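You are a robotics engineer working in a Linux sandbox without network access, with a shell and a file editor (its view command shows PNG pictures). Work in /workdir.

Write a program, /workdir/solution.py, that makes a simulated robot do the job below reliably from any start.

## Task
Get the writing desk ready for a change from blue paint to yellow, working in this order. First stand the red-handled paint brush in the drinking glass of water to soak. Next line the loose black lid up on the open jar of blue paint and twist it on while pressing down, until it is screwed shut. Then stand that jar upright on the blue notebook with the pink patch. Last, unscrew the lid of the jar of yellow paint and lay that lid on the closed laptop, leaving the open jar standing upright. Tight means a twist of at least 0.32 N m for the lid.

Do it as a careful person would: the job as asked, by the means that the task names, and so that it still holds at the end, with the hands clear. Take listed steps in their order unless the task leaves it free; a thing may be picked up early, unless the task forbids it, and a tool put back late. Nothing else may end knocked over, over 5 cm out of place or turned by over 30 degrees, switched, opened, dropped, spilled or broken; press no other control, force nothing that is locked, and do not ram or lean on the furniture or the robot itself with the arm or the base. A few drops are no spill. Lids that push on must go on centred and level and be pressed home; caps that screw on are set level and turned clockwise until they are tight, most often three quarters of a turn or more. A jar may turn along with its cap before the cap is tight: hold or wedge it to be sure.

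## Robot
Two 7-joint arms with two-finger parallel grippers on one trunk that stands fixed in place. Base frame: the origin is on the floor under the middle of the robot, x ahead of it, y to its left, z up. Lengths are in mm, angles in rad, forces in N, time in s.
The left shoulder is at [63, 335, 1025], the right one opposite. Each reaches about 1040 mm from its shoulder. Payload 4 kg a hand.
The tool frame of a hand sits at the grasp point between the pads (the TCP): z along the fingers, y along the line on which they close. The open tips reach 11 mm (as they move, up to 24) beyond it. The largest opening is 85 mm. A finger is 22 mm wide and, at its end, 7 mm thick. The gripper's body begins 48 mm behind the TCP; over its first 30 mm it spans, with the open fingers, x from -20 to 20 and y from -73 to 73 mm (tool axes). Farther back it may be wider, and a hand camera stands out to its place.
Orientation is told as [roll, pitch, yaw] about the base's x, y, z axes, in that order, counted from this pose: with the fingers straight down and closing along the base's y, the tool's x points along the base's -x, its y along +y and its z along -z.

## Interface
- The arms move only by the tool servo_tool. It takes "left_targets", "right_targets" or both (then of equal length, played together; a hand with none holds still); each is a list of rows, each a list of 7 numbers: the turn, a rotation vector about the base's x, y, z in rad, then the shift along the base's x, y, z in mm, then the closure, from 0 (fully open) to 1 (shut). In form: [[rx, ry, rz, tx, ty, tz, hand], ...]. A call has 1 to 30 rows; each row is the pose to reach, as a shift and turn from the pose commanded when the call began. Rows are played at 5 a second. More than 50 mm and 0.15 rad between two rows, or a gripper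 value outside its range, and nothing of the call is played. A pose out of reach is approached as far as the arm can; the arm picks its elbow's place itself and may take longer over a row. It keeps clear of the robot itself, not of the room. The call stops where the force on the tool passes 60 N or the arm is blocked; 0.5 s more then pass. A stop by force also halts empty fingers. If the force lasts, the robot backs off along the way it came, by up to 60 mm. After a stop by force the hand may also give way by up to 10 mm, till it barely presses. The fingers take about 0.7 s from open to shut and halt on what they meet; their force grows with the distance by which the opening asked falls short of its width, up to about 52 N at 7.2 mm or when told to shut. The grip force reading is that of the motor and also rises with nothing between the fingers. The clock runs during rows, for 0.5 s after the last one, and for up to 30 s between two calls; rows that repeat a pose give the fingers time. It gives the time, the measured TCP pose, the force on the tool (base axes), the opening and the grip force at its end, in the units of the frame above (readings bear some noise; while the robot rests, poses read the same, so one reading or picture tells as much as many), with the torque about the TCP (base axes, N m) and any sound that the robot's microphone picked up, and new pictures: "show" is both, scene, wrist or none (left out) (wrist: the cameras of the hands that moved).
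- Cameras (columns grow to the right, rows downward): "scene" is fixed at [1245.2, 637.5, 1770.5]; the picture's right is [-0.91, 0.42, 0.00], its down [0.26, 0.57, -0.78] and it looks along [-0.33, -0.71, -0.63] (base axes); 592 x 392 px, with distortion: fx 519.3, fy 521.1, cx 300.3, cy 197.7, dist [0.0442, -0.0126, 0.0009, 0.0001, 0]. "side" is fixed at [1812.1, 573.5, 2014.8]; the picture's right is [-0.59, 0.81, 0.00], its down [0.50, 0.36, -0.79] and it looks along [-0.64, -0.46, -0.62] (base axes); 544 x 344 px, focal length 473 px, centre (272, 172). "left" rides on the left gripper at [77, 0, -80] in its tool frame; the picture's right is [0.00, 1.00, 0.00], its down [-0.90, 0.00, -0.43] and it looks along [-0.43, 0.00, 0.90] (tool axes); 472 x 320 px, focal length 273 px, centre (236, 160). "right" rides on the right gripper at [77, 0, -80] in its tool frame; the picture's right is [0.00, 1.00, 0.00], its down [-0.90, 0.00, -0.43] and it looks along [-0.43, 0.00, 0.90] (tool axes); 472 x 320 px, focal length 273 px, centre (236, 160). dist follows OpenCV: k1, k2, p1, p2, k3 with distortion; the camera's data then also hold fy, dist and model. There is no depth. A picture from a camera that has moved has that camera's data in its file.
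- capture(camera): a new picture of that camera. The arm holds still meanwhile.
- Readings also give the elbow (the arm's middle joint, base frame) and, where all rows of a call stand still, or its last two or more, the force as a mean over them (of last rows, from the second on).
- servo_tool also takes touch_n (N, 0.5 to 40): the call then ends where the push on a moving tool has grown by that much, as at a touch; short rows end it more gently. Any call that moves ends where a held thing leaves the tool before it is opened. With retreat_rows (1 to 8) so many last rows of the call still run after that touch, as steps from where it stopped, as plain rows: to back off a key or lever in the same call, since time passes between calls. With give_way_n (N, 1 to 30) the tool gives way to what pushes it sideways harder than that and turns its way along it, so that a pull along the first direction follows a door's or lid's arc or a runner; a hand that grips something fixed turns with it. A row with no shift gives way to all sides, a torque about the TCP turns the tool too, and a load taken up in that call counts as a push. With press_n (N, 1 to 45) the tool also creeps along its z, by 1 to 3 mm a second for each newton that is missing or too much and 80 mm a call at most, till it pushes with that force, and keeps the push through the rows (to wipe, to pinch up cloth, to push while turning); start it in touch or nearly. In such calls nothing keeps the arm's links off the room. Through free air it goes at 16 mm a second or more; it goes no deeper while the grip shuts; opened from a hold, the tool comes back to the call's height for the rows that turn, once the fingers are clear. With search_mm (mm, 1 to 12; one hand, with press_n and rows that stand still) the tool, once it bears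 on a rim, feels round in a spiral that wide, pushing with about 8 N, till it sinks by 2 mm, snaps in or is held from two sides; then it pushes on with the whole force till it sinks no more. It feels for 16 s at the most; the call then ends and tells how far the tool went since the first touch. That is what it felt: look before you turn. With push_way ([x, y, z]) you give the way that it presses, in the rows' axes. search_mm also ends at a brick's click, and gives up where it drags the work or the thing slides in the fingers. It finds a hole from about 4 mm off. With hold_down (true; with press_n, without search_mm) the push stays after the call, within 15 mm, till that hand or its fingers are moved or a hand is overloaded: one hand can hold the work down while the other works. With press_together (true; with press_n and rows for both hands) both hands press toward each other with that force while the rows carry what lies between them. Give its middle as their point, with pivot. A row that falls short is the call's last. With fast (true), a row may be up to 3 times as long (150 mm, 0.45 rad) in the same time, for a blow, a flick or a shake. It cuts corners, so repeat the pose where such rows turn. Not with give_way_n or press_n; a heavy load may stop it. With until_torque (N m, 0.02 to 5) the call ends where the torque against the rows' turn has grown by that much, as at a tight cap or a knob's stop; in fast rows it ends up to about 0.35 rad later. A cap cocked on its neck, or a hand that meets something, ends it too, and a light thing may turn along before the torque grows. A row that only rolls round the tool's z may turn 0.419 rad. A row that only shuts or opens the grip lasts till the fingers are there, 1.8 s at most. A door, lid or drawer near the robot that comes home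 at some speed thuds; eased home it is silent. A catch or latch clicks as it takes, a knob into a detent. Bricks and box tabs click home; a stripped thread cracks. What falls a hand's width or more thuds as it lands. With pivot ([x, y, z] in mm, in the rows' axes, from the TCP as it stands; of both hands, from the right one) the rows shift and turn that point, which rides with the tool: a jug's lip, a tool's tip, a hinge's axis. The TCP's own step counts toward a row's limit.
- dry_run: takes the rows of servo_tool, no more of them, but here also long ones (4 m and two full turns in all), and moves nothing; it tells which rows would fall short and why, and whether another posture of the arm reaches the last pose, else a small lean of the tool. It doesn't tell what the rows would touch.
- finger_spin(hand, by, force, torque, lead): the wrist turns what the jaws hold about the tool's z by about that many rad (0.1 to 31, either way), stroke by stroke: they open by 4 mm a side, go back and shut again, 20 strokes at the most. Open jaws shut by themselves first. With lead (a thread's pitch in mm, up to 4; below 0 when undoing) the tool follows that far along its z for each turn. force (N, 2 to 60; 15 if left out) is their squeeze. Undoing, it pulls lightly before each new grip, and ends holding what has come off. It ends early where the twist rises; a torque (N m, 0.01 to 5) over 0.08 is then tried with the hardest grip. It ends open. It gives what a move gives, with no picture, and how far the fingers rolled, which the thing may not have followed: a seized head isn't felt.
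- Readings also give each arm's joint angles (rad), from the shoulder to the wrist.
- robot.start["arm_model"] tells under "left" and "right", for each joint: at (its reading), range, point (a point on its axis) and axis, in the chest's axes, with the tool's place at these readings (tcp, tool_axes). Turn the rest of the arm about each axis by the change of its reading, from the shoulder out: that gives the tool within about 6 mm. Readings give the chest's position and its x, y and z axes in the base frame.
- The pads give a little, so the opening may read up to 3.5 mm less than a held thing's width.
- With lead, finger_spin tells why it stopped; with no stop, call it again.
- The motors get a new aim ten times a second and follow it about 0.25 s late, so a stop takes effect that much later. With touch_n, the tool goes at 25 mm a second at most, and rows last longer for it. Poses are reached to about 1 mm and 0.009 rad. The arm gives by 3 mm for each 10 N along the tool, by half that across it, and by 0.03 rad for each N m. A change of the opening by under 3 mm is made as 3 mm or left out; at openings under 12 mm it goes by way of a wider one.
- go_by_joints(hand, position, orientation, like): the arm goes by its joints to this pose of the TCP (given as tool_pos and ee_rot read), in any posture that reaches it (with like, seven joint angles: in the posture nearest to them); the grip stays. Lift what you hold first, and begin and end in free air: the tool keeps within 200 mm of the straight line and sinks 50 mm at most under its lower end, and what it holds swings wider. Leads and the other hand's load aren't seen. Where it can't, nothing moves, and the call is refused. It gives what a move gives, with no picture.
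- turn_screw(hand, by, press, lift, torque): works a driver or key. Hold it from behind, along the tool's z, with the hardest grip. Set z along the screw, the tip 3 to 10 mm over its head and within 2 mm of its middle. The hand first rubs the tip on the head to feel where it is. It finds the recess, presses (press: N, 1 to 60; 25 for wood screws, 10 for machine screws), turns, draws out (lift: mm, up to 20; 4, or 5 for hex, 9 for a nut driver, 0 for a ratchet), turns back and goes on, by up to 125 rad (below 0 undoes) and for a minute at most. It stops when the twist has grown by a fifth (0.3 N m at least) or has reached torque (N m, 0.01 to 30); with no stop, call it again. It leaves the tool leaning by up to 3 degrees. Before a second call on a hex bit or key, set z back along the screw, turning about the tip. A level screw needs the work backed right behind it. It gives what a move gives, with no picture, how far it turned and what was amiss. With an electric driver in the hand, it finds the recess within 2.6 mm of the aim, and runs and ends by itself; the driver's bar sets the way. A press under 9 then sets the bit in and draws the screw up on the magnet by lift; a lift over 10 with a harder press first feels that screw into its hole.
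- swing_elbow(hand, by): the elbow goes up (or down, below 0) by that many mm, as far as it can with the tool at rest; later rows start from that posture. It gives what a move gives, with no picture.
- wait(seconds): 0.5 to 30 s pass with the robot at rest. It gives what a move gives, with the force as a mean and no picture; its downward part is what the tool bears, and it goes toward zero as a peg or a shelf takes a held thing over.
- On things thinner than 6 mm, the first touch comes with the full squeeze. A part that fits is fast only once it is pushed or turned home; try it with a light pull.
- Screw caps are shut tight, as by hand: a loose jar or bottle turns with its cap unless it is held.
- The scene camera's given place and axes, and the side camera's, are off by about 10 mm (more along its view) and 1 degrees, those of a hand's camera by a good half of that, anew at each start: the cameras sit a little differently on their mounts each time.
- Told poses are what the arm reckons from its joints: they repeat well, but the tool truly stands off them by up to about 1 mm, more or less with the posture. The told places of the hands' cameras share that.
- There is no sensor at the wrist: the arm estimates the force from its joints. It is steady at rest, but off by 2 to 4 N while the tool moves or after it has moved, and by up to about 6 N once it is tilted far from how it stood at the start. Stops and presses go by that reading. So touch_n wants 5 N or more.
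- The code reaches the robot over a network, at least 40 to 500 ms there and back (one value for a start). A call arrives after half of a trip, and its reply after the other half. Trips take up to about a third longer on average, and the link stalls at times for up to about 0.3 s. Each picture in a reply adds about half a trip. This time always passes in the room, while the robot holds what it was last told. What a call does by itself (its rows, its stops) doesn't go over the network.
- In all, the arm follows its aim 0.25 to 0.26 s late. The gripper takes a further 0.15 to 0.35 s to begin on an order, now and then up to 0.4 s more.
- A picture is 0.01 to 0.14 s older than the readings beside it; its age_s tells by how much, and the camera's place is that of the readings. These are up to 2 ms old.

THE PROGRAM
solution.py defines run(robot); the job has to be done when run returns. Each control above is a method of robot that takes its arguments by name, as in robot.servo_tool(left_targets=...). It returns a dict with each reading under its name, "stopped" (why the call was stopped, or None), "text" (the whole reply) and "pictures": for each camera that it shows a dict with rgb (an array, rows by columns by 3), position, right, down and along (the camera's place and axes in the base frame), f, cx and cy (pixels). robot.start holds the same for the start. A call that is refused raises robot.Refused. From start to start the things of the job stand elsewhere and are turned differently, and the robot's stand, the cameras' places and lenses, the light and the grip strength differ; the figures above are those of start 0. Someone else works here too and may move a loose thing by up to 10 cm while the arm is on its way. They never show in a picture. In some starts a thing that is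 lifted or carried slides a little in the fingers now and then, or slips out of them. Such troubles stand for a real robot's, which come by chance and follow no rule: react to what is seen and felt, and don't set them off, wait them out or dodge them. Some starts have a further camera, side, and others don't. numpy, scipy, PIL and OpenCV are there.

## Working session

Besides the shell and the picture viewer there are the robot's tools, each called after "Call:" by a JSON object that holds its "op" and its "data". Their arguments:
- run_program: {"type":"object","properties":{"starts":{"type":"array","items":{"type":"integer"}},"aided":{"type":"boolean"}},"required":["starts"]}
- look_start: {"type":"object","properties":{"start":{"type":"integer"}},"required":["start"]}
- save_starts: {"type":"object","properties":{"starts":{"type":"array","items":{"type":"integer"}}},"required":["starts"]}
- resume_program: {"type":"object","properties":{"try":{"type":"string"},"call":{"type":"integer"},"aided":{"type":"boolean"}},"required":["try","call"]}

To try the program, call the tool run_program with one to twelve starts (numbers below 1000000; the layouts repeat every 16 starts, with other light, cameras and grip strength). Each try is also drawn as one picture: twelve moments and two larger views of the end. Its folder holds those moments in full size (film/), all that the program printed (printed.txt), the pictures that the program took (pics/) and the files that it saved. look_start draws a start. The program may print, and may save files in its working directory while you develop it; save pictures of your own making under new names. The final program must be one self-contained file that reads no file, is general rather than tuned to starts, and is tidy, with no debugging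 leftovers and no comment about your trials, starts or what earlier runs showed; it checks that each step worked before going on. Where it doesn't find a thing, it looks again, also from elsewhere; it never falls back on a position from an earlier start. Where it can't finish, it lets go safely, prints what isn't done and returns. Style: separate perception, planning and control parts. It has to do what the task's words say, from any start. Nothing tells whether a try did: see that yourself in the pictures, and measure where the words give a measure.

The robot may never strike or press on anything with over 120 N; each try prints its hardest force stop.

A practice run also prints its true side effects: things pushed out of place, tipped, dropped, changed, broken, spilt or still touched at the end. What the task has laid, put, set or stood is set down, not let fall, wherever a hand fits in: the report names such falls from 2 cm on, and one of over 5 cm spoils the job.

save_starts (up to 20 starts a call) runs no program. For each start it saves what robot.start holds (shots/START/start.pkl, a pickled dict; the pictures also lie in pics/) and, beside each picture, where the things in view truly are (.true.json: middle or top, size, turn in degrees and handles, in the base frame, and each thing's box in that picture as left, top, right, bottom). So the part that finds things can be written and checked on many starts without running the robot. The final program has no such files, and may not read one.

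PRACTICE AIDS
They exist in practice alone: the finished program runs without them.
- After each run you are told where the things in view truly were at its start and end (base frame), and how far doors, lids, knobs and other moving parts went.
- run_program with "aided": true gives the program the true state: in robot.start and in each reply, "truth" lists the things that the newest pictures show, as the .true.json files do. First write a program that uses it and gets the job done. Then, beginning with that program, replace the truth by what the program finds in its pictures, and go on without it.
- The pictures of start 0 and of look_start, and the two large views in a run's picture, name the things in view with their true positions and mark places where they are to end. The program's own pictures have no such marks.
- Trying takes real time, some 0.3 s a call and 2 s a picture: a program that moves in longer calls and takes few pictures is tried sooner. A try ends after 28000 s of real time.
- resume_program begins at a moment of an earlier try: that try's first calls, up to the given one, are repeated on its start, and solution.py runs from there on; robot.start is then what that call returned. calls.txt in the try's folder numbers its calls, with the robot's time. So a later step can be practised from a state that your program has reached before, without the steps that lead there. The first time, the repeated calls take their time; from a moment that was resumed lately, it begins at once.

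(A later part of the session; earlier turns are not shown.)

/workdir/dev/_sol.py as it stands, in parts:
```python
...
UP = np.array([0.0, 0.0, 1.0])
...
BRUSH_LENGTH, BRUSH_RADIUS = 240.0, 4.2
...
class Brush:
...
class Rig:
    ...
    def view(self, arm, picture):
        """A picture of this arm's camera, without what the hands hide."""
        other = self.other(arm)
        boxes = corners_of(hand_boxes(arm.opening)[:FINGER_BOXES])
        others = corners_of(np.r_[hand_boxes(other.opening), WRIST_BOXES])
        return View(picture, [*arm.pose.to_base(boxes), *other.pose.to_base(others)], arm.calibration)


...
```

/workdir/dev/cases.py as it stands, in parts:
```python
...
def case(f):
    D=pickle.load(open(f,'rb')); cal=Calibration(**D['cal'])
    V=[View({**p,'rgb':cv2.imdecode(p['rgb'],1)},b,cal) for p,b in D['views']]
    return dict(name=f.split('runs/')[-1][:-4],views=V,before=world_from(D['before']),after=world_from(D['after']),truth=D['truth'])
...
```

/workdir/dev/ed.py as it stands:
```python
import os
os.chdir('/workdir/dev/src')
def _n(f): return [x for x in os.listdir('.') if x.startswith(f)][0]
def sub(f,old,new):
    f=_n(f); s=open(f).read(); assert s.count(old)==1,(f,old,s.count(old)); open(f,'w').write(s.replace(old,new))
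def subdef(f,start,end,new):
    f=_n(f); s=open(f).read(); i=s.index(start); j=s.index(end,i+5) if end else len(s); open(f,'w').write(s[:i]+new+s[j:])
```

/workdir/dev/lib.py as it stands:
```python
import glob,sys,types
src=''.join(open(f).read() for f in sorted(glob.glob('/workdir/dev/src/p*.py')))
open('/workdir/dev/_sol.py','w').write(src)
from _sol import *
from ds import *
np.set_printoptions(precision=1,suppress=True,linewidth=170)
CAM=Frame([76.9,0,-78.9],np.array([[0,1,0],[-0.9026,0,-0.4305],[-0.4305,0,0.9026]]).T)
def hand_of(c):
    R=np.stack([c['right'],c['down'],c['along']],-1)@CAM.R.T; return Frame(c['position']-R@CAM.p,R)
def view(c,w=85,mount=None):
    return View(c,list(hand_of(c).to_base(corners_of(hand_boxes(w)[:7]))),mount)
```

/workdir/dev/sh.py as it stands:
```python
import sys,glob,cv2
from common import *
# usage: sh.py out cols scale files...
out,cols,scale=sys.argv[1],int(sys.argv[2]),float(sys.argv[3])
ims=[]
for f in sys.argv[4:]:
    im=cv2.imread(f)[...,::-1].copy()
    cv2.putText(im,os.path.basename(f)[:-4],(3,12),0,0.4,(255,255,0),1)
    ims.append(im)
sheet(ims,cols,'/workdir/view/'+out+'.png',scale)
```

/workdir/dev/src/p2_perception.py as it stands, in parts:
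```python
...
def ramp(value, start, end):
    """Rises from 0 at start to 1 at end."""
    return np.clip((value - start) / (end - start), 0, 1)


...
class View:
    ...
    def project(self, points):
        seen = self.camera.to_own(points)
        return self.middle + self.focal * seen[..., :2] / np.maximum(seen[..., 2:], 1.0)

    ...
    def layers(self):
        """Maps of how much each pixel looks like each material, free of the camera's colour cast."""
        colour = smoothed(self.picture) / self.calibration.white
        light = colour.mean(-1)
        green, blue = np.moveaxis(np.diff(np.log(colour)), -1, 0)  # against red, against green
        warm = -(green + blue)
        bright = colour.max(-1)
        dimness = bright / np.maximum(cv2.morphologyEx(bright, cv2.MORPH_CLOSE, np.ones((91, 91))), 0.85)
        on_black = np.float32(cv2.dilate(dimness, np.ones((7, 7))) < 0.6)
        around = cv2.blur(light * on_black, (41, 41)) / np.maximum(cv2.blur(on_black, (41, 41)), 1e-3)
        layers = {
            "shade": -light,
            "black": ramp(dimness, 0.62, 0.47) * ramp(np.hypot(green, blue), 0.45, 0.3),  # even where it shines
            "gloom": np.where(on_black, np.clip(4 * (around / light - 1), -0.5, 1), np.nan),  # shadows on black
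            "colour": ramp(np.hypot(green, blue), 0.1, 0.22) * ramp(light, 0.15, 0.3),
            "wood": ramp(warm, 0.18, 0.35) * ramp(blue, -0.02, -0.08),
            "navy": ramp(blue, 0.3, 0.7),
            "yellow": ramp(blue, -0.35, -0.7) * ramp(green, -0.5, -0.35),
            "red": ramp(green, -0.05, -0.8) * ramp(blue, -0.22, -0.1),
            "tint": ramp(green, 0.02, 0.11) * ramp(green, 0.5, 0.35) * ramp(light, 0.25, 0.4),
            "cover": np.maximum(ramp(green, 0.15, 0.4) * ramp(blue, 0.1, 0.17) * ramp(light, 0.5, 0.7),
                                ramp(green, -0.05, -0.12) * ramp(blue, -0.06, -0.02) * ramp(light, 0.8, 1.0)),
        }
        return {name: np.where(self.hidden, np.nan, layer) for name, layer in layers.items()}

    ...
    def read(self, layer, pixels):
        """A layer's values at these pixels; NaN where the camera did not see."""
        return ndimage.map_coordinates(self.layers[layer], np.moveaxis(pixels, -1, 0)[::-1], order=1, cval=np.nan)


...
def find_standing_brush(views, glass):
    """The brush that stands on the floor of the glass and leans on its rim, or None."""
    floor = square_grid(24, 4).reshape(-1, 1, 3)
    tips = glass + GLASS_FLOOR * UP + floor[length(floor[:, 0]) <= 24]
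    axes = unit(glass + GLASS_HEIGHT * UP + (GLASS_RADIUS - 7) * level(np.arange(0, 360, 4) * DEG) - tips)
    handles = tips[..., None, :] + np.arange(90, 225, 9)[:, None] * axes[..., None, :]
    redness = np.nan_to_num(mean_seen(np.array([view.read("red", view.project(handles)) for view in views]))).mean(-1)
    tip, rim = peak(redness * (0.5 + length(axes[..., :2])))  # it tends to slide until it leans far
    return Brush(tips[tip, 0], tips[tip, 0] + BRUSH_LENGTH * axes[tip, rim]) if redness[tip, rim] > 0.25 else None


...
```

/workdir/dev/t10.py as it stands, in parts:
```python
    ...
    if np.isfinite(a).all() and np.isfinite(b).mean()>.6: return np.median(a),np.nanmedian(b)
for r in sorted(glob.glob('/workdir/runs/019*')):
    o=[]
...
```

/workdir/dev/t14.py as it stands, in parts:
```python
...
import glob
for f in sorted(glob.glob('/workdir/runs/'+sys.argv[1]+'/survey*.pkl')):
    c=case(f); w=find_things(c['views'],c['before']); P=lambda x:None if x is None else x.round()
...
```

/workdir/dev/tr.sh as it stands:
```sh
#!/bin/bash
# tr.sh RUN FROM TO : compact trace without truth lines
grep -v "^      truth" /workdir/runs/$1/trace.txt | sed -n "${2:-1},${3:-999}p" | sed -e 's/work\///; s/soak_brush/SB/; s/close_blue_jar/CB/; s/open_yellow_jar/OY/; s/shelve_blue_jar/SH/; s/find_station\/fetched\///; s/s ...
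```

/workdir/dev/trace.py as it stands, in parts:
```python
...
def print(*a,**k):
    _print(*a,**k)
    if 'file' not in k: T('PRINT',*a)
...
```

```bash
cd /workdir/dev; for s in 1010 1029 1046 1064 1084 1101 1118 1135; do echo == $s; grep -m2 "find_things" ../runs/021_start$s/trace.txt | cut -c1-330; done
```

```text
== 1010
   > find_things {'yellow_jar'} glass [769.0 -484.1 761.0] blue_jar [740.2 -308.1 761.0] yellow_jar [784.8 -232.7 761.0] lid [616.7 -386.0 761.0] brush [771.8 -515.9 879.1][0.12 -0.40 0.91] nb [541.4 -539.3 772.0] lap [1038.6 -141.9 778.0] 2.2s
   > find_things {'yellow_jar', 'blue_jar'} glass [768.8 -484.6 761.0] blue_jar [719.4 -287.8 761.0] yellow_jar [784.7 -232.6 761.0] lid None brush [781.7 -515.5 882.0][0.04 -0.36 0.93] nb [541.1 -539.3 772.0] lap [1038.6 -141.9 778.0] 2.4s
== 1029
   > find_things {'yellow_jar'} glass [713.5 -414.4 761.0] blue_jar [638.8 -335.7 761.0] yellow_jar [714.3 -163.1 761.0] lid [544.5 -317.8 761.0] brush [717.4 -448.6 883.9][-0.13 -0.28 0.95] nb [470.3 -469.4 772.0] lap [913.3 -234.8 778.0] 1.9s
   > find_things {'blue_jar', 'yellow_jar'} glass [714.0 -414.2 761.0] blue_jar [611.7 -267.1 761.0] yellow_jar [714.7 -163.2 761.0] lid None brush [718.4 -446.7 880.3][-0.13 -0.37 0.92] nb [470.5 -469.5 772.0] lap [913.2 -235.3 778.0] 2.2s
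== 1046
   > find_things {'yellow_jar'} glass [774.2 -495.9 761.0] blue_jar [730.8 -352.4 761.0] yellow_jar [787.3 -235.0 761.0] lid [617.2 -389.4 761.0] brush [778.4 -527.1 878.3][-0.06 -0.43 0.90] nb [542.4 -541.1 772.0] lap [1009.2 -132.2 778.0] 2.2s
   > find_things {'blue_jar', 'yellow_jar'} glass [773.5 -495.9 761.0] blue_jar [694.5 -312.4 761.0] yellow_jar [787.2 -235.1 761.0] lid None brush [775.1 -528.1 879.7][-0.05 -0.40 0.91] nb [542.7 -540.8 772.0] lap [1008.9 -132.2 778.0] 2.1s
== 1064
   > find_things {'yellow_jar'} glass [741.4 -434.2 761.0] blue_jar [770.4 -331.7 761.0] yellow_jar [784.6 -234.1 761.0] lid [614.6 -388.6 761.0] brush [466.4 -531.1 776.2][0.71 -0.70 0.00] nb [539.9 -540.6 772.0] lap [1013.4 -207.7 778.0] 7.0s
   > find_things {'yellow_jar'} glass [741.1 -434.1 761.0] blue_jar [690.3 -312.2 761.0] yellow_jar [784.9 -234.1 761.0] lid [614.6 -388.6 761.0] brush [466.7 -531.5 776.2][0.71 -0.70 0.00] nb [540.2 -540.6 772.0] lap [1013.1 -207.3 778.0] 7.0s
== 1084
   > find_things {'yellow_jar'} glass [796.5 -488.7 761.0] blue_jar [713.9 -300.5 761.0] yellow_jar [786.5 -233.3 761.0] lid [616.8 -388.1 761.0] brush [789.7 -519.3 878.2][-0.19 -0.39 0.90] nb [542.2 -540.3 772.0] lap [1079.1 -140.8 778.0] 2.1s
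   > find_things {'yellow_jar', 'blue_jar'} glass [796.7 -488.6 761.0] blue_jar [714.6 -300.9 761.0] yellow_jar [786.5 -233.3 761.0] lid None brush [793.1 -523.3 885.5][-0.20 -0.19 0.96] nb [542.2 -540.3 772.0] lap [1078.8 -140.8 778.0] 2.2s
== 1101
   > find_things {'yellow_jar'} glass [831.2 -456.9 761.0] blue_jar [869.2 -255.2 761.0] yellow_jar [821.6 -198.7 761.0] lid [651.5 -352.8 761.0] brush [820.7 -489.7 884.3][-0.19 -0.24 0.95] nb [577.0 -504.4 772.0] lap [1039.1 -139.1 778.0] 2.1s
   > find_things {'yellow_jar'} glass [831.5 -456.4 761.0] blue_jar [751.0 -254.8 761.0] yellow_jar [821.5 -198.5 761.0] lid [651.5 -352.8 761.0] brush [825.6 -490.6 885.0][-0.22 -0.19 0.96] nb [577.4 -504.7 772.0] lap [1039.1 -139.4 778.0] 2.4s
== 1118
   > find_things {'yellow_jar'} glass [756.9 -416.5 761.0] blue_jar [860.7 -318.9 761.0] yellow_jar [749.5 -199.5 761.0] lid [579.3 -354.0 761.0] brush [433.0 -496.2 776.2][0.72 -0.69 0.00] nb [504.3 -505.3 772.0] lap [1029.4 -173.3 778.0] 7.2s
   > find_things {'yellow_jar'} glass [757.1 -416.2 761.0] blue_jar [652.7 -289.6 761.0] yellow_jar [749.2 -199.2 761.0] lid [579.3 -354.0 761.0] brush [432.0 -494.9 776.2][0.72 -0.69 0.00] nb [504.3 -505.3 772.0] lap [1029.7 -172.6 778.0] 7.0s
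== 1135
   > find_things {'yellow_jar'} glass [829.5 -445.8 761.0] blue_jar [752.3 -317.9 761.0] yellow_jar [821.0 -199.9 761.0] lid [650.7 -354.6 761.0] brush [822.2 -476.0 877.9][-0.13 -0.42 0.90] nb [576.2 -506.4 772.0] lap [1059.3 -293.2 778.0] 2.3s
   > find_things {'blue_jar', 'yellow_jar'} glass [829.8 -446.0 761.0] blue_jar [720.5 -290.8 761.0] yellow_jar [820.8 -199.7 761.0] lid None brush [824.8 -477.4 878.9][-0.14 -0.39 0.91] nb [576.2 -506.1 772.0] lap [1059.1 -293.5 778.0] 2.2s
```

View /workdir/runs/021_start1029/film.png

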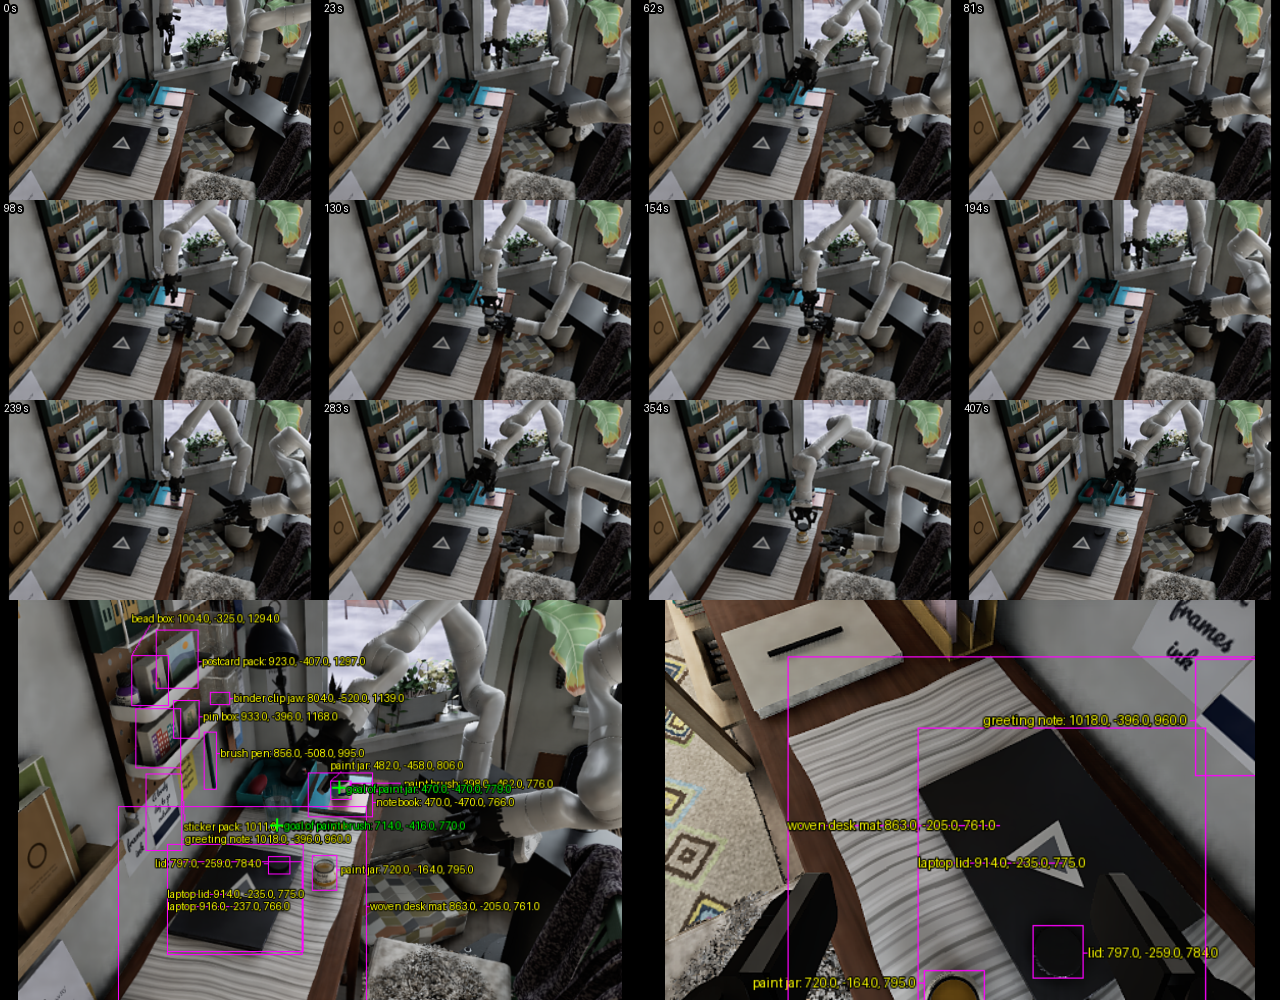

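```bash
cd /workdir/dev; ./tr.sh 021_start1118 | grep -n "SB/stand\|SB/take_brush\|PRINT" | head -14; echo; grep "SB\|soak" ../runs/016_start0/trace.txt | sed -n 1,14p | cut -c1-220; grep -A3 "left the tool" ../runs/016_start0/trace.txt | cut -c1-200 | head; echo ==1046; ./tr.sh 021_start1046 | grep -B4 -A4 "60 N"
```

```text
64:58 133.4 SB/take_brush/open_to R 2  [801.1 -195.0 1080.5] h14.7 t52.1 w36.5 F [-0 0 1] Tz [-0.07] oTz [0.35] 
65:59 138.1 SB/take_brush/travel/move R 18  [471.5 -533.4 887.0] h-43.8 t-0.2 w36.5 F [-1 -1 -2] Tz [-0.02] oTz [0.16] 
66:60 SB/take_brush/look right
68:61 142.9 SB/take_brush/approach/move R 18 {'touch_n': 12} [471.6 -535.2 798.1] h-45.2 t0.1 w36.5 F [-0 -1 0] Tz [0.10] oTz [0.17] 
69:62 144.9 SB/take_brush/grasp/open_to R 2  [471.5 -535.7 798.3] h-45.2 t0.1 w8.3 g59 F [-0 -1 0] Tz [0.12] oTz [0.17] 
70:63 146.4 SB/take_brush/move R 4  [471.6 -536.2 837.6] h-45.2 t0.2 w8.3 F [-1 1 -3] Tz [-0.03] oTz [0.18] 
71:64 148.6 SB/stand_brush/travel/move R 17  [480.4 -464.4 926.3] h-39.4 t14.2 w0.0 F [-0 -2 -1] Tz [-0.10] oTz [0.29] @ 6: the held thing left the tool; the commanded pose is now the heard: thud, thud
72:PRINT While trying to stand the brush in the glass: the right hand was @ 6: the held thing left the tool; the commanded pose is now the measured one.
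102:PRINT While trying to look the desk over: there is no sign of the brush.
130:PRINT While trying to look the desk over: there is no sign of the brush.
158:PRINT While trying to look the desk over: there is no sign of the brush.
186:PRINT While trying to look the desk over: there is no sign of the brush.
214:PRINT While trying to look the desk over: there is no sign of the brush.
242:PRINT While trying to look the desk over: there is no sign of the brush.

28 75.5 work/soak_brush/find_station/fetched/carry/take/open_to R 2  [844.6 -253.3 1081.0] h14.8 t51.9 w78.3 F [-2 0 2] Tz [0.17] oTz [-0.14] q [-0.1 0.6 -0.2 1.2 -0.1 0.4 0.4] 
29 79.2 work/soak_brush/find_station/fetched/carry/take/travel/move R 14  [801.6 -483.0 885.1] h-49.8 t11.8 w78.3 F [0 0 -0] Tz [-0.01] oTz [-0.06] q [-0.1 1.2 0.4 0.3 -0.2 1.5 -0.7] 
30 work/soak_brush/find_station/fetched/carry/take/look_again/look right
31 81.9 work/soak_brush/find_station/fetched/carry/take/move R 9  [813.8 -496.0 798.8] h-50.3 t11.9 w78.3 F [1 0 -0] Tz [0.14] oTz [-0.05] q [-0.1 1.3 0.3 0.3 -0.2 1.4 -0.7] 
32 82.8 work/soak_brush/find_station/fetched/carry/take/move R 1  [814.4 -494.6 798.0] h-50.0 t12.1 w78.3 F [1 0 1] Tz [-0.02] oTz [-0.10] q [-0.1 1.3 0.3 0.3 -0.2 1.3 -0.7] 
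33 83.7 work/soak_brush/find_station/fetched/carry/take/move R 1  [813.2 -497.3 797.1] h-50.0 t12.1 w78.3 F [1 -2 0] Tz [0.05] oTz [-0.08] q [-0.1 1.3 0.3 0.3 -0.2 1.3 -0.7] 
34 85.8 work/soak_brush/find_station/fetched/carry/take/grasp/open_to R 2  [813.2 -497.1 797.4] h-50.0 t12.1 w59.7 g51 F [2 -2 -0] Tz [0.02] oTz [-0.07] q [-0.1 1.3 0.3 0.3 -0.2 1.3 -0.7] 
35 92.5 work/soak_brush/find_station/fetched/carry/move R 30  [644.3 -486.5 828.3] h-55.0 t12.2 w59.7 F [2 1 -1] Tz [0.02] oTz [-0.14] q [0.0 0.8 0.3 1.4 -0.1 0.8 -0.7] 
36 98.4 work/soak_brush/find_station/fetched/carry/move R 26  [655.7 -337.6 813.9] h-20.0 t11.9 w59.7 F [0 -0 -1] Tz [0.15] oTz [-0.15] q [0.1 0.8 0.1 1.5 -0.0 0.7 -0.3] 
37 101.9 work/soak_brush/find_station/fetched/carry/touch_down/creep R 16 {'touch_n': 6.0} [657.0 -337.5 798.0] h-19.9 t11.9 w59.7 F [-1 -2 -2] Tz [0.10] oTz [-0.13] q [0.1 0.8 0.1 1.5 -0.0 0.6 -0.3] stopped in row 14 (r
38 103.4 work/soak_brush/find_station/fetched/carry/release/open_to R 2  [656.9 -337.5 798.0] h-19.9 t11.9 w78.0 F [-1 -2 -2] Tz [0.09] oTz [-0.14] q [0.1 0.8 0.1 1.5 -0.0 0.6 -0.3] 
39 105.6 work/soak_brush/find_station/fetched/carry/release/move R 8  [638.6 -331.1 886.2] h-19.9 t12.0 w78.0 F [1 1 0] Tz [0.04] oTz [-0.14] q [0.1 0.7 0.2 1.5 -0.0 0.8 -0.3] 
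40 107.0 work/soak_brush/survey/open_to R 2  [638.7 -331.3 886.0] h-19.9 t12.0 w85.2 F [2 1 0] Tz [0.01] oTz [-0.14] q [0.1 0.7 0.2 1.5 -0.0 0.8 -0.3] 
41 110.1 work/soak_brush/survey/go_to_hub/travel/move R 11  [429.9 -370.0 1080.2] h-30.1 t0.0 w85.2 F [0 -0 -1] Tz [-0.03] oTz [-0.24] q [0.1 0.1 0.2 1.6 -0.0 1.4 -0.4] 
66 155.8 work/soak_brush/stand_brush R 29 {'touch_n': 7} [753.4 -383.1 1087.5] h-49.9 t75.4 w0.0 F [-0 2 -1] Tz [0.25] oTz [-0.12] q [1.0 1.0 1.3 1.5 0.4 0.5 -1.5] stopped in row 1 (right hand): the h
67 156.7 work/soak_brush/stand_brush/move R 1  [753.9 -381.8 1087.5] h-50.0 t75.6 w0.0 F [0 1 -2] Tz [0.19] oTz [-0.10] q [1.0 1.0 1.3 1.5 0.4 0.5 -1.5] 
PRINT While trying to stand the brush in the glass: the brush does not go into the glass.
68 158.7 work/survey/open_to R 2  [753.9 -381.8 1087.6] h-50.0 t75.6 w85.2 F [0 1 -2] Tz [0.18] oTz [-0.10] q [1.0 1.0 1.3 1.5 0.4 0.5 -1.5] 
==1046
162 364.4 OY/lay_lid/carry/touch_down/creep R 10 {'touch_n': 6} [913.5 -164.8 806.7] h4.9 t29.7 w50.5 F [-1 -1 -0] Tz [0.17] oTz [0.12] 
163 365.5 OY/lay_lid/carry/touch_down/creep R 2  [913.3 -164.5 803.7] h4.9 t29.7 w50.5 F [-0 -1 -1] Tz [0.21] oTz [0.13] 
164 366.6 OY/lay_lid/carry/touch_down/creep R 2  [913.4 -164.7 802.1] h4.9 t29.7 w50.5 F [-1 -1 -0] Tz [0.12] oTz [0.12] 
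165 367.9 OY/lay_lid/carry/touch_down/creep R 2  [913.8 -164.9 801.3] h5.0 t29.7 w50.5 F [-0 -1 0] Tz [0.14] oTz [0.12] 
166 369.3 OY/lay_lid/carry/touch_down/creep R 2  [913.8 -164.7 801.5] h5.0 t29.7 w50.5 F [-2 -1 2] Tz [0.14] oTz [-0.08] @ 2: the force on the tool passed its limit at 60 N (the reading
167 370.4 OY/lay_lid/carry/touch_down/creep R 2  [913.5 -164.1 802.4] h4.9 t29.6 w50.5 F [-0 -0 -1] Tz [0.09] oTz [-0.09] 
168 372.1 OY/lay_lid/carry/release/open_to R 2  [913.7 -164.5 803.8] h4.9 t29.7 w66.0 F [-0 -1 -1] Tz [0.08] oTz [-0.08] 
169 374.4 OY/lay_lid/carry/release/move R 8  [869.3 -169.0 880.9] h5.0 t30.0 w66.0 F [-0 -2 1] Tz [0.15] oTz [-0.07] 
170 376.2 survey/open_to R 2  [869.3 -168.9 881.2] h5.0 t30.0 w85.2 F [-0 -2 1] Tz [0.12] oTz [-0.10] 
```

```bash
cd /workdir/dev; ./tr.sh 021_start1010 | grep -A26 "plan_carry blue_jar" | tail -32 | cut -c1-260; grep find_things ../runs/021_start1010/trace.txt | sed -n 2,5p | cut -c1-300
```

```text
120 281.3 survey/travel/move R 13  [752.1 -387.1 1057.5] h25.1 t22.1 w84.8 F [0 -1 -4] Tz [-0.14] oTz [0.12] 
121 survey/look right
122 283.6 survey/travel/move R 5  [766.6 -295.5 1055.5] h10.1 t35.0 w84.8 F [1 -0 -4] Tz [0.03] oTz [0.15] 
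123 survey/look right
--
   > plan_carry blue_jar jar_grip h-10 t8 lift16 to [493.4 -593.8 772.0] 5.0s
151 353.5 SH/carry/take/open_to R 2  [835.8 -226.2 1080.6] h14.9 t51.8 w77.9 F [2 -2 -4] Tz [0.10] oTz [0.13] 
152 358.2 SH/carry/take/travel/move R 15  [540.5 -512.3 887.2] h-9.8 t8.1 w77.9 F [2 -0 -2] Tz [-0.01] oTz [0.04] 
153 SH/carry/take/look_again/look right
   > find_again blue_jar [552.9 -514.9 761.0] 0.0s
154 363.4 SH/carry/take/approach/move R 20 {'touch_n': 12} [554.1 -514.7 798.2] h-10.3 t8.0 w77.9 F [1 -0 -2] Tz [0.23] oTz [0.04] 
155 365.4 SH/carry/take/grasp/open_to R 2  [553.4 -514.4 798.1] h-10.3 t8.0 w58.9 g53 F [2 -1 -2] Tz [0.06] oTz [0.03] 
156 369.7 SH/carry/move R 18  [493.3 -593.9 824.9] h-9.8 t8.0 w58.9 F [-1 -0 -5] Tz [-0.23] oTz [0.03] 
157 372.4 SH/carry/touch_down/creep R 10 {'touch_n': 6} [493.6 -594.2 810.7] h-9.8 t8.0 w58.9 F [1 1 -5] Tz [-0.02] oTz [0.02] 
158 373.5 SH/carry/touch_down/creep R 2  [493.9 -594.4 810.2] h-9.8 t8.0 w58.9 F [0 1 -3] Tz [-0.01] oTz [0.02] 
159 374.7 SH/carry/touch_down/creep R 2  [493.5 -594.4 810.5] h-9.7 t8.0 w58.9 F [0 0 -5] Tz [0.01] oTz [0.04] 
160 376.2 SH/carry/release/open_to R 2  [493.5 -594.3 810.8] h-9.8 t8.1 w77.9 F [0 0 -3] Tz [0.02] oTz [0.02] 
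161 378.5 SH/carry/release/move R 8  [481.0 -592.0 900.2] h-9.8 t8.2 w77.9 F [1 -0 -4] Tz [-0.28] oTz [-0.01] 
162 380.0 survey/open_to R 2  [481.1 -591.2 900.1] h-9.8 t8.1 w85.1 F [1 -1 -4] Tz [-0.24] oTz [-0.04] 
163 383.1 survey/stand_back/travel/move R 10  [489.8 -370.6 1040.4] h-30.2 t0.2 w85.1 F [-1 0 -2] Tz [-0.21] oTz [-0.05] 
164 survey/look left
165 386.0 survey/travel/move R 7  [529.4 -531.7 1007.7] h-10.0 t14.8 w85.1 F [0 -1 -2] Tz [0.10] oTz [0.02] 
166 survey/look right
167 389.8 survey/travel/move R 12  [567.2 -492.8 1025.7] h-60.0 t25.0 w85.1 F [0 -0 -2] Tz [-0.05] oTz [-0.10] 
168 survey/look right
169 392.9 survey/travel/move R 8  [633.8 -303.3 1046.2] h-45.2 t45.1 w85.1 F [1 0 -3] Tz [-0.02] oTz [-0.12] 
170 survey/look right
171 397.1 survey/travel/move R 13  [751.0 -388.0 1057.3] h25.3 t21.9 w85.1 F [1 0 -3] Tz [-0.04] oTz [-0.05] 
172 survey/look right
173 399.6 survey/travel/move R 5  [767.6 -295.0 1055.3] h9.9 t35.0 w85.1 F [2 -2 -4] Tz [0.06] oTz [-0.02] 
174 survey/look right
175 402.1 survey/travel/move R 5  [835.3 -226.3 1080.7] h15.1 t52.0 w85.1 F [4 -2 -5] Tz [0.23] oTz [0.00] 
   > find_things {'yellow_jar', 'blue_jar'} glass [768.8 -484.6 761.0] blue_jar [719.4 -287.8 761.0] yellow_jar [784.7 -232.6 761.0] lid None brush [781.7 -515.5 882.0][0.04 -0.36 0.93] nb [541.1 -539.3 772.0] lap [1038.6 -141.9 778.0] 2.4s
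   > find_things {'yellow_jar', 'blue_jar'} glass [768.8 -484.1 761.0] blue_jar [552.6 -514.5 761.0] yellow_jar [784.6 -232.7 761.0] lid None brush None nb [490.9 -615.8 772.0] lap [1038.6 -142.2 778.0] 7.4s
   > find_things {'yellow_jar', 'blue_jar'} glass [768.5 -484.3 761.0] blue_jar [552.4 -514.5 761.0] yellow_jar [784.7 -232.8 761.0] lid None brush None nb [490.6 -615.8 772.0] lap [1038.3 -141.9 778.0] 7.9s
   > find_things {'yellow_jar', 'blue_jar'} glass [768.8 -484.6 761.0] blue_jar [552.6 -514.5 761.0] yellow_jar [784.5 -232.6 761.0] lid None brush [786.3 -514.2 883.9][-0.02 -0.31 0.95] nb [490.7 -615.5 772.0] lap [1038.3 -141.9 778.0] 2.0s
```

View /workdir/runs/021_start1010/film.png

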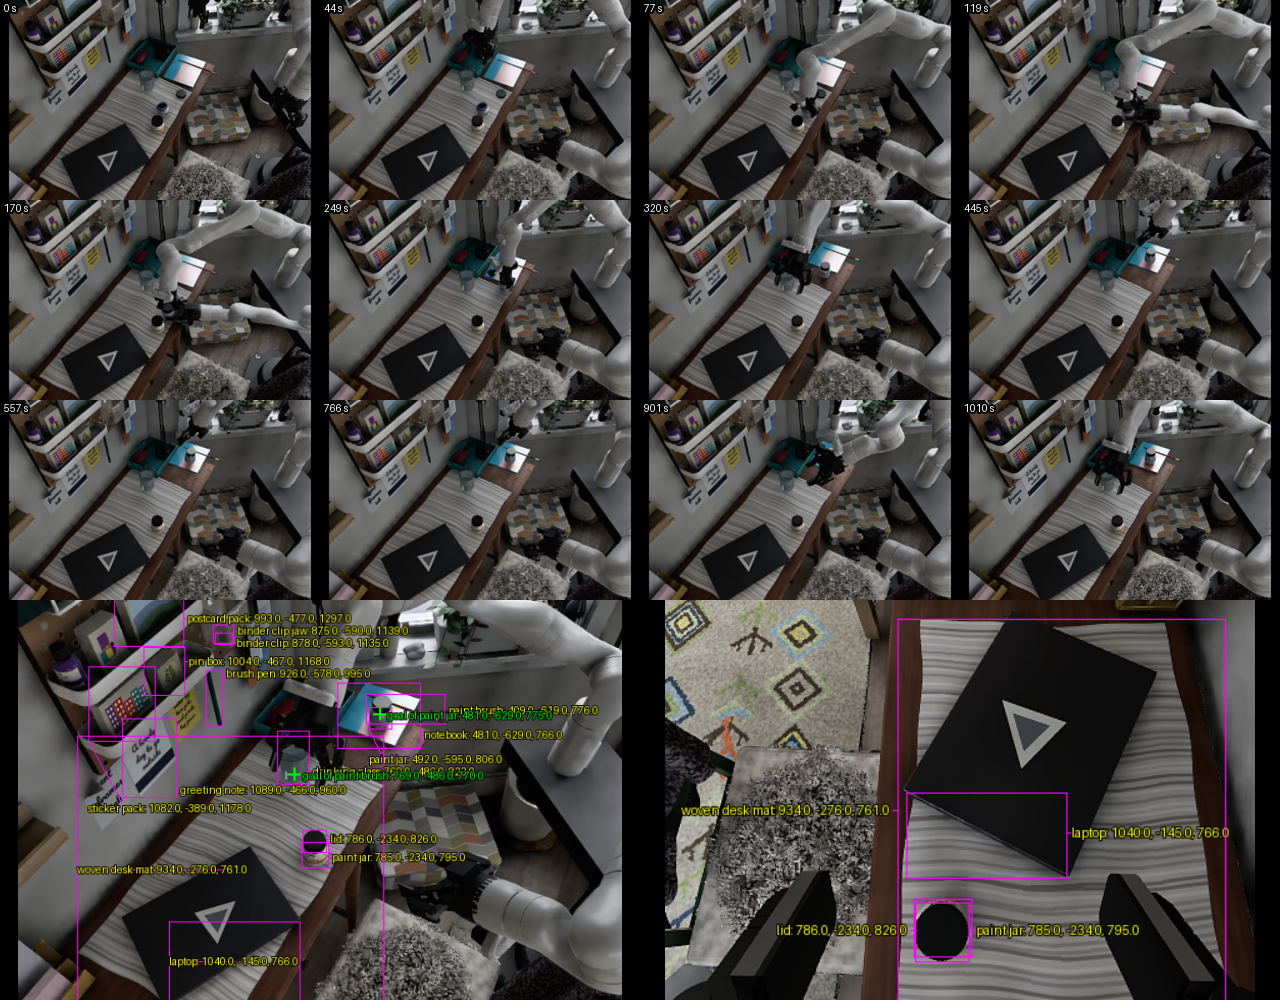

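```bash
cd /workdir/dev; ./tr.sh 021_start1010 | grep -m1 -A16 "plan_carry blue_jar jar_grip.*772" | cut -c1-240; ./tr.sh 021_start1010 | grep "plan_carry"; ls ../runs/021_start1010/film; sed -n 60,75p ../runs/016_start0/trace.txt | grep -v truth | cut -c1-10 >/dev/null;  grep "^6[0-6] " ../runs/016_start0/trace.txt | cut -c1-200
```

```text
   > plan_carry blue_jar jar_grip h10 t0 lift16 to [551.7 -515.9 772.0] 4.9s
99 232.4 SH/carry/take/open_to R 2  [835.4 -226.3 1081.4] h14.8 t52.1 w77.9 F [3 -2 -4] Tz [0.09] oTz [-0.01] 
100 235.4 SH/carry/take/travel/move R 10  [719.1 -287.4 887.5] h10.2 t0.1 w77.9 F [0 1 -3] Tz [-0.20] oTz [-0.03] 
101 SH/carry/take/look_again/look right
   > find_again blue_jar [719.7 -288.0 761.0] 0.0s
102 240.1 SH/carry/take/approach/move R 18 {'touch_n': 12} [719.9 -288.3 797.9] h10.1 t0.1 w77.9 F [1 1 -1] Tz [0.22] oTz [-0.03] 
103 242.3 SH/carry/take/grasp/open_to R 2  [719.9 -288.1 798.3] h9.8 t0.1 w58.3 g53 F [0 1 -1] Tz [0.26] oTz [-0.06] 
104 249.1 SH/carry/move R 30  [586.2 -422.2 815.5] h10.3 t0.0 w57.2 F [1 2 -0] Tz [-0.10] oTz [-0.02] 
105 253.2 SH/carry/move R 17  [551.2 -515.7 822.8] h24.6 t-0.4 w57.2 F [-2 0 -3] Tz [-0.02] oTz [-0.02] 
106 255.5 SH/carry/touch_down/creep R 8 {'touch_n': 6} [552.2 -515.4 814.6] h24.6 t-0.3 w57.2 F [-2 0 2] Tz [0.09] oTz [-0.01] 
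107 256.7 SH/carry/touch_down/creep R 2  [552.2 -515.4 814.6] h24.6 t-0.3 w57.2 F [-3 1 5] Tz [0.08] oTz [-0.01] 
108 257.8 SH/carry/touch_down/creep R 2  [552.2 -515.5 814.6] h24.6 t-0.3 w57.2 F [-2 0 2] Tz [0.10] oTz [-0.03] 
109 259.8 SH/carry/release/open_to R 2  [552.2 -515.5 814.7] h24.7 t-0.3 w77.9 F [-1 0 -2] Tz [0.10] oTz [-0.01] 
110 262.1 SH/carry/release/move R 8  [551.9 -515.7 902.1] h24.7 t-0.2 w77.9 F [0 -0 -3] Tz [-0.24] oTz [-0.02] 
111 263.4 survey/open_to R 2  [551.8 -515.7 901.8] h24.7 t-0.2 w84.8 F [1 -0 -3] Tz [-0.23] oTz [-0.02] 
112 266.4 survey/stand_back/travel/move R 10  [490.1 -369.5 1040.0] h-29.8 t0.3 w84.8 F [-0 1 -3] Tz [-0.10] oTz [0.00] 
113 survey/look left
   > plan_carry blue_jar jar_grip h25 t0 lift16 to [720.4 -288.3 761.0] 6.7s
   > plan_carry blue_jar jar_grip h10 t0 lift16 to [551.7 -515.9 772.0] 4.9s
   > plan_carry blue_jar jar_grip h-10 t8 lift16 to [493.4 -593.8 772.0] 5.0s
00_0s.png
01_44s.png
02_77s.png
03_119s.png
04_170s.png
05_249s.png
06_320s.png
07_445s.png
08_557s.png
09_766s.png
10_901s.png
11_1010s.png
60 145.5 work/soak_brush/take_brush/move R 5  [506.4 -569.9 857.5] h-45.5 t0.0 w8.4 F [-0 0 -0] Tz [-0.15] oTz [-0.25] q [-0.4 0.7 0.2 1.6 -0.1 0.9 -0.2] 
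61 150.5 work/soak_brush/stand_brush/travel/move R 18  [760.4 -371.7 1086.6] h-15.0 t74.9 w8.4 F [-0 1 -1] Tz [0.28] oTz [-0.10] q [0.9 0.9 1.4 1.9 0.5 -0.6 -1.3] 
62 work/soak_brush/stand_brush/watch_glass/look left
63 153.3 work/soak_brush/stand_brush/move R 6  [752.5 -383.2 1087.7] h-50.1 t75.6 w8.4 F [-0 1 -0] Tz [0.21] oTz [-0.09] q [1.0 1.1 1.3 1.5 0.3 0.5 -1.4] 
64 154.1 work/soak_brush/stand_brush/move R 1  [754.6 -380.7 1087.4] h-50.0 t75.6 w8.4 F [-1 2 -0] Tz [0.31] oTz [-0.10] q [1.0 1.1 1.3 1.5 0.3 0.5 -1.4] 
65 155.0 work/soak_brush/stand_brush/move R 1  [753.4 -383.2 1087.5] h-49.9 t75.4 w8.4 F [-1 0 0] Tz [0.32] oTz [-0.10] q [1.0 1.1 1.3 1.5 0.3 0.4 -1.4] 
66 155.8 work/soak_brush/stand_brush R 29 {'touch_n': 7} [753.4 -383.1 1087.5] h-49.9 t75.4 w0.0 F [-0 2 -1] Tz [0.25] oTz [-0.12] q [1.0 1.0 1.3 1.5 0.4 0.5 -1.5] stopped in row 1 (right hand): the h
```

```bash
cd /workdir/dev; python3 - <<'E'
from cases import *
ims=[]
for f in ['021_start1029/survey01','021_start1064/survey04']:
    c=case('/workdir/runs/'+f+'.pkl'); g=c['after'].glass; row=[]
    for v in c['views'][:5]:
        p=v.project(g+130*UP).astype(int); im=np.pad(v.picture['rgb'],((400,400),(400,400),(0,0)))[p[1]+400-100:p[1]+400+100,p[0]+400-100:p[0]+400+100]
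        r=np.pad(np.nan_to_num(v.layers['red']),400)[p[1]+400-100:p[1]+400+100,p[0]+400-100:p[0]+400+100]
        row.append(np.vstack([im[...,::-1],np.uint8(np.dstack([r]*3)*255)]))
    ims.append(np.hstack(row))
cv2.imwrite('/workdir/view/a.png',np.vstack(ims))
E
cat ../shots/*/pics/*.true.json ../shots/*/*.true.json 2>/dev/null | grep -o '"name": *"[^"]*"' | sort | uniq -c | sort -rn | grep -i "plant\|chain\|pot\|monst\|leaf\|vine"
```

```text
     56 "name": "potted snake plant"
      8 "name": "window planter"
```

View /workdir/view/a.png

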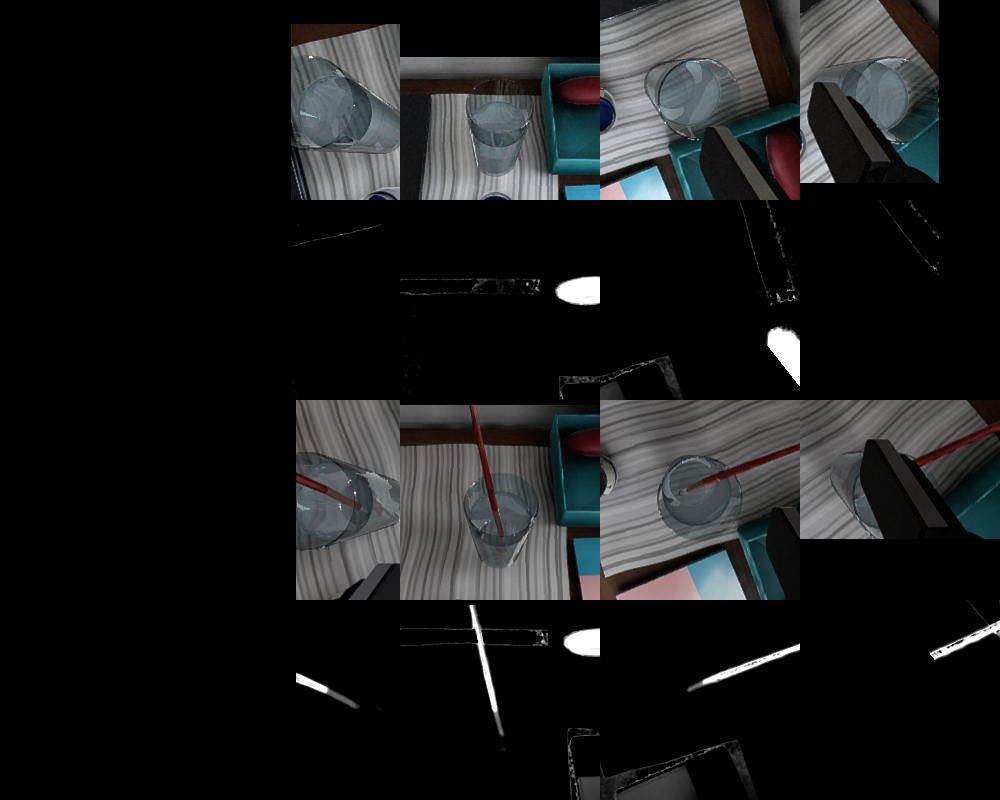

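```bash
cd /workdir/dev; python3 - <<'E'
from ed import *
sub('p2','''        layers = {
''','''        red = ramp(green, -0.05, -0.8) * ramp(blue, -0.22, -0.1)
        layers = {
''')
sub('p2','''            "red": ramp(green, -0.05, -0.8) * ramp(blue, -0.22, -0.1),
''','''            "red": red,
            "streak": red * (cv2.dilate(cv2.erode(red, np.ones((13, 13))), np.ones((31, 31))) < 0.5),  # red and thin
''')
sub('p2','view.read("red", view.project(handles))','view.read("streak", view.project(handles))')
E
cat > t15.py <<'E'
from cases import *
import glob,inspect,_sol
src=inspect.getsource(find_standing_brush).replace('return Brush(tips[tip, 0], tips[tip, 0] + BRUSH_LENGTH * axes[tip, rim]) if','return redness[tip,rim] #')
exec(src)
for r in sorted(glob.glob('/workdir/runs/019*')+glob.glob('/workdir/runs/021*')):
    o=r[-10:]; fs=sorted(glob.glob(r+'/survey*.pkl'))
    for f in fs[:5]+fs[-1:]:
        c=case(f)
        if c['after'].glass is not None: o+=f' {find_standing_brush(c["views"],c["after"].glass):.2f}'
    print(o,flush=True)
E
python3 t15.py
```

```text
019_start0 0.01 0.02 0.88 0.92 0.86 0.89
019_start1 0.03 0.01 0.01 0.85 0.85 0.88
19_start10 0.08 0.07 0.08 0.80 0.83 0.80
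19_start11 0.03 0.02 0.88 0.92 0.90 0.91
019_start3 0.02 0.85 0.84 0.83 0.84 0.85
019_start4 0.03 0.06 0.05 0.06 0.04 0.04
019_start7 0.09 0.87 0.86 0.87 0.85 0.85
019_start9 0.02 0.03 0.95 0.93 0.94 0.94
_start1010 0.15 0.13 0.11 0.08 0.14 0.09
_start1029 0.07 0.07 0.06 0.08 0.08
_start1046 0.11 0.12 0.13 0.10 0.10
_start1064 0.06 0.06 0.96 0.99 0.97 0.94
_start1084 0.09 0.11 0.11 0.11 0.11
_start1101 0.09 0.10 0.10 0.11 0.09 0.09
_start1118 0.07 0.08 0.12 0.04 0.06 0.04
_start1135 0.13 0.13 0.15 0.16 0.16
```

```bash
cd /workdir/dev; python3 - <<'E'
from ed import *
sub('p2','if redness[tip, rim] > 0.25 else None','if redness[tip, rim] > 0.45 else None')
E
cat ik.py | head -40; Q=1 ./tr.sh 021_start1029 | grep " L " | tail -4;  Q=1 ./tr.sh 021_start1029 | tail -4; tail -3 ../runs/021_start1029/calls.txt | cut -c1-300; ls ../runs/021_start1029 ../runs/021_start1029/film | head -40; python3 sh.py a 2 1.5 ../runs/021_start1029/film/11_*.png ../runs/021_start1029/film/00_*.png
```

```text
from lib import *
M=load(0)['arm_model']; CH=np.array(load(0)['chest position'])
def fk(side,q):
    m=M[side]; R=np.eye(3); t=np.zeros(3); pts=[]
    for a,p,ax,qi in zip(m['at'],np.array(m['point']),np.array(m['axis']),q):
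        pts.append(R@p+t); Ri=Rotation.from_rotvec(ax*(qi-a)).as_matrix(); t=t+R@(p-Ri@p); R=R@Ri
    return R@np.array(m['tcp'])+t+CH, R@np.array(m['tool_axes']).T, np.array(pts)+CH
def ik(side,pose,q0,q3):
    def f(q):
        p,R,_=fk(side,q); return np.r_[p-pose.p,300*Rotation.from_matrix(R@pose.R.T).as_rotvec(),100*(q[2]-q3)]
    r=optimize.least_squares(f,q0); return r.x,r.cost
if __name__=='__main__':
    print(np.array(M['left']['range']).T); print(fk('left',M['left']['at'])[:2])
    np.set_printoptions(precision=2)
    for s in(0,5,9,10):
      from lay import world_of
      W=world_of(s)
      for a,b in((510,90),(330,70)):
        P=holding_grip(W.desk.point(a,b),-45*DEG); print(s,P.p)
        for q3 in(-1.2,-.8,-.4,0,.4,.8):
            q,c=ik('left',P,[0.3,1.4,q3,1.1,0.4,-.8,3.0],q3); print('  ',q,round(c,2),fk('left',q)[2][3].round())
158 354.3 OY/free_jar/move L 8  [647.1 -94.7 802.1] h135.1 t-85.3 w78.7 F [-1 0 3] Tz [0.58] oTz [-0.10] q [1.0 1.5 0.7 1.8 -0.1 -1.5 2.4] 
170 385.7 survey/stand_back/travel/move L 13  [589.8 77.7 1029.8] h113.0 t-55.0 w78.7 F [-2 -1 1] Tz [0.58] oTz [-0.10] q [0.8 0.8 1.3 1.8 1.5 -1.6 2.1] 
171 386.7 survey/stand_back/jump L 0  [589.9 77.8 1029.7] h113.0 t-55.1 w78.7 F [-2 0 1] Tz [0.61] oTz [-0.11] q [0.8 0.7 1.2 1.8 1.5 -1.6 2.1] 
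172 387.5 survey/stand_back/jump/move L 1  [589.8 77.7 1029.9] h113.0 t-55.0 w78.7 F [-2 0 1] Tz [0.61] oTz [-0.09] q [0.8 0.7 1.2 1.8 1.5 -1.6 2.1] 
186 406.5 survey/travel/move R 5  [765.8 -156.8 1079.8] h15.0 t51.9 w85.2 F [-1 -1 2] Tz [0.15] oTz [0.34] q [0.0 0.5 -0.3 1.5 0.4 0.3 -0.3] 
187 survey/look right
   > find_things {'blue_jar'} glass [714.1 -414.3 761.0] blue_jar [482.9 -456.8 772.0] yellow_jar [720.2 -163.5 761.0] lid [797.4 -259.5 778.0] brush [717.7 -449.2 886.6][-0.14 -0.19 0.97] nb [470.2 -469.8 772.0] lap [913.6 -235.0
PRINT All steps are done.
185 404.5 s capture
186 406.5 s servo_tool
187 406.6 s capture
../runs/021_start1029:
calls.txt
film
film.png
pics
printed.txt
solution.py
survey01.pkl
survey02.pkl
survey03.pkl
survey04.pkl
trace.txt

../runs/021_start1029/film:
00_0s.png
01_23s.png
02_62s.png
03_81s.png
04_98s.png
05_130s.png
06_154s.png
07_194s.png
08_239s.png
09_283s.png
10_354s.png
11_407s.png
```

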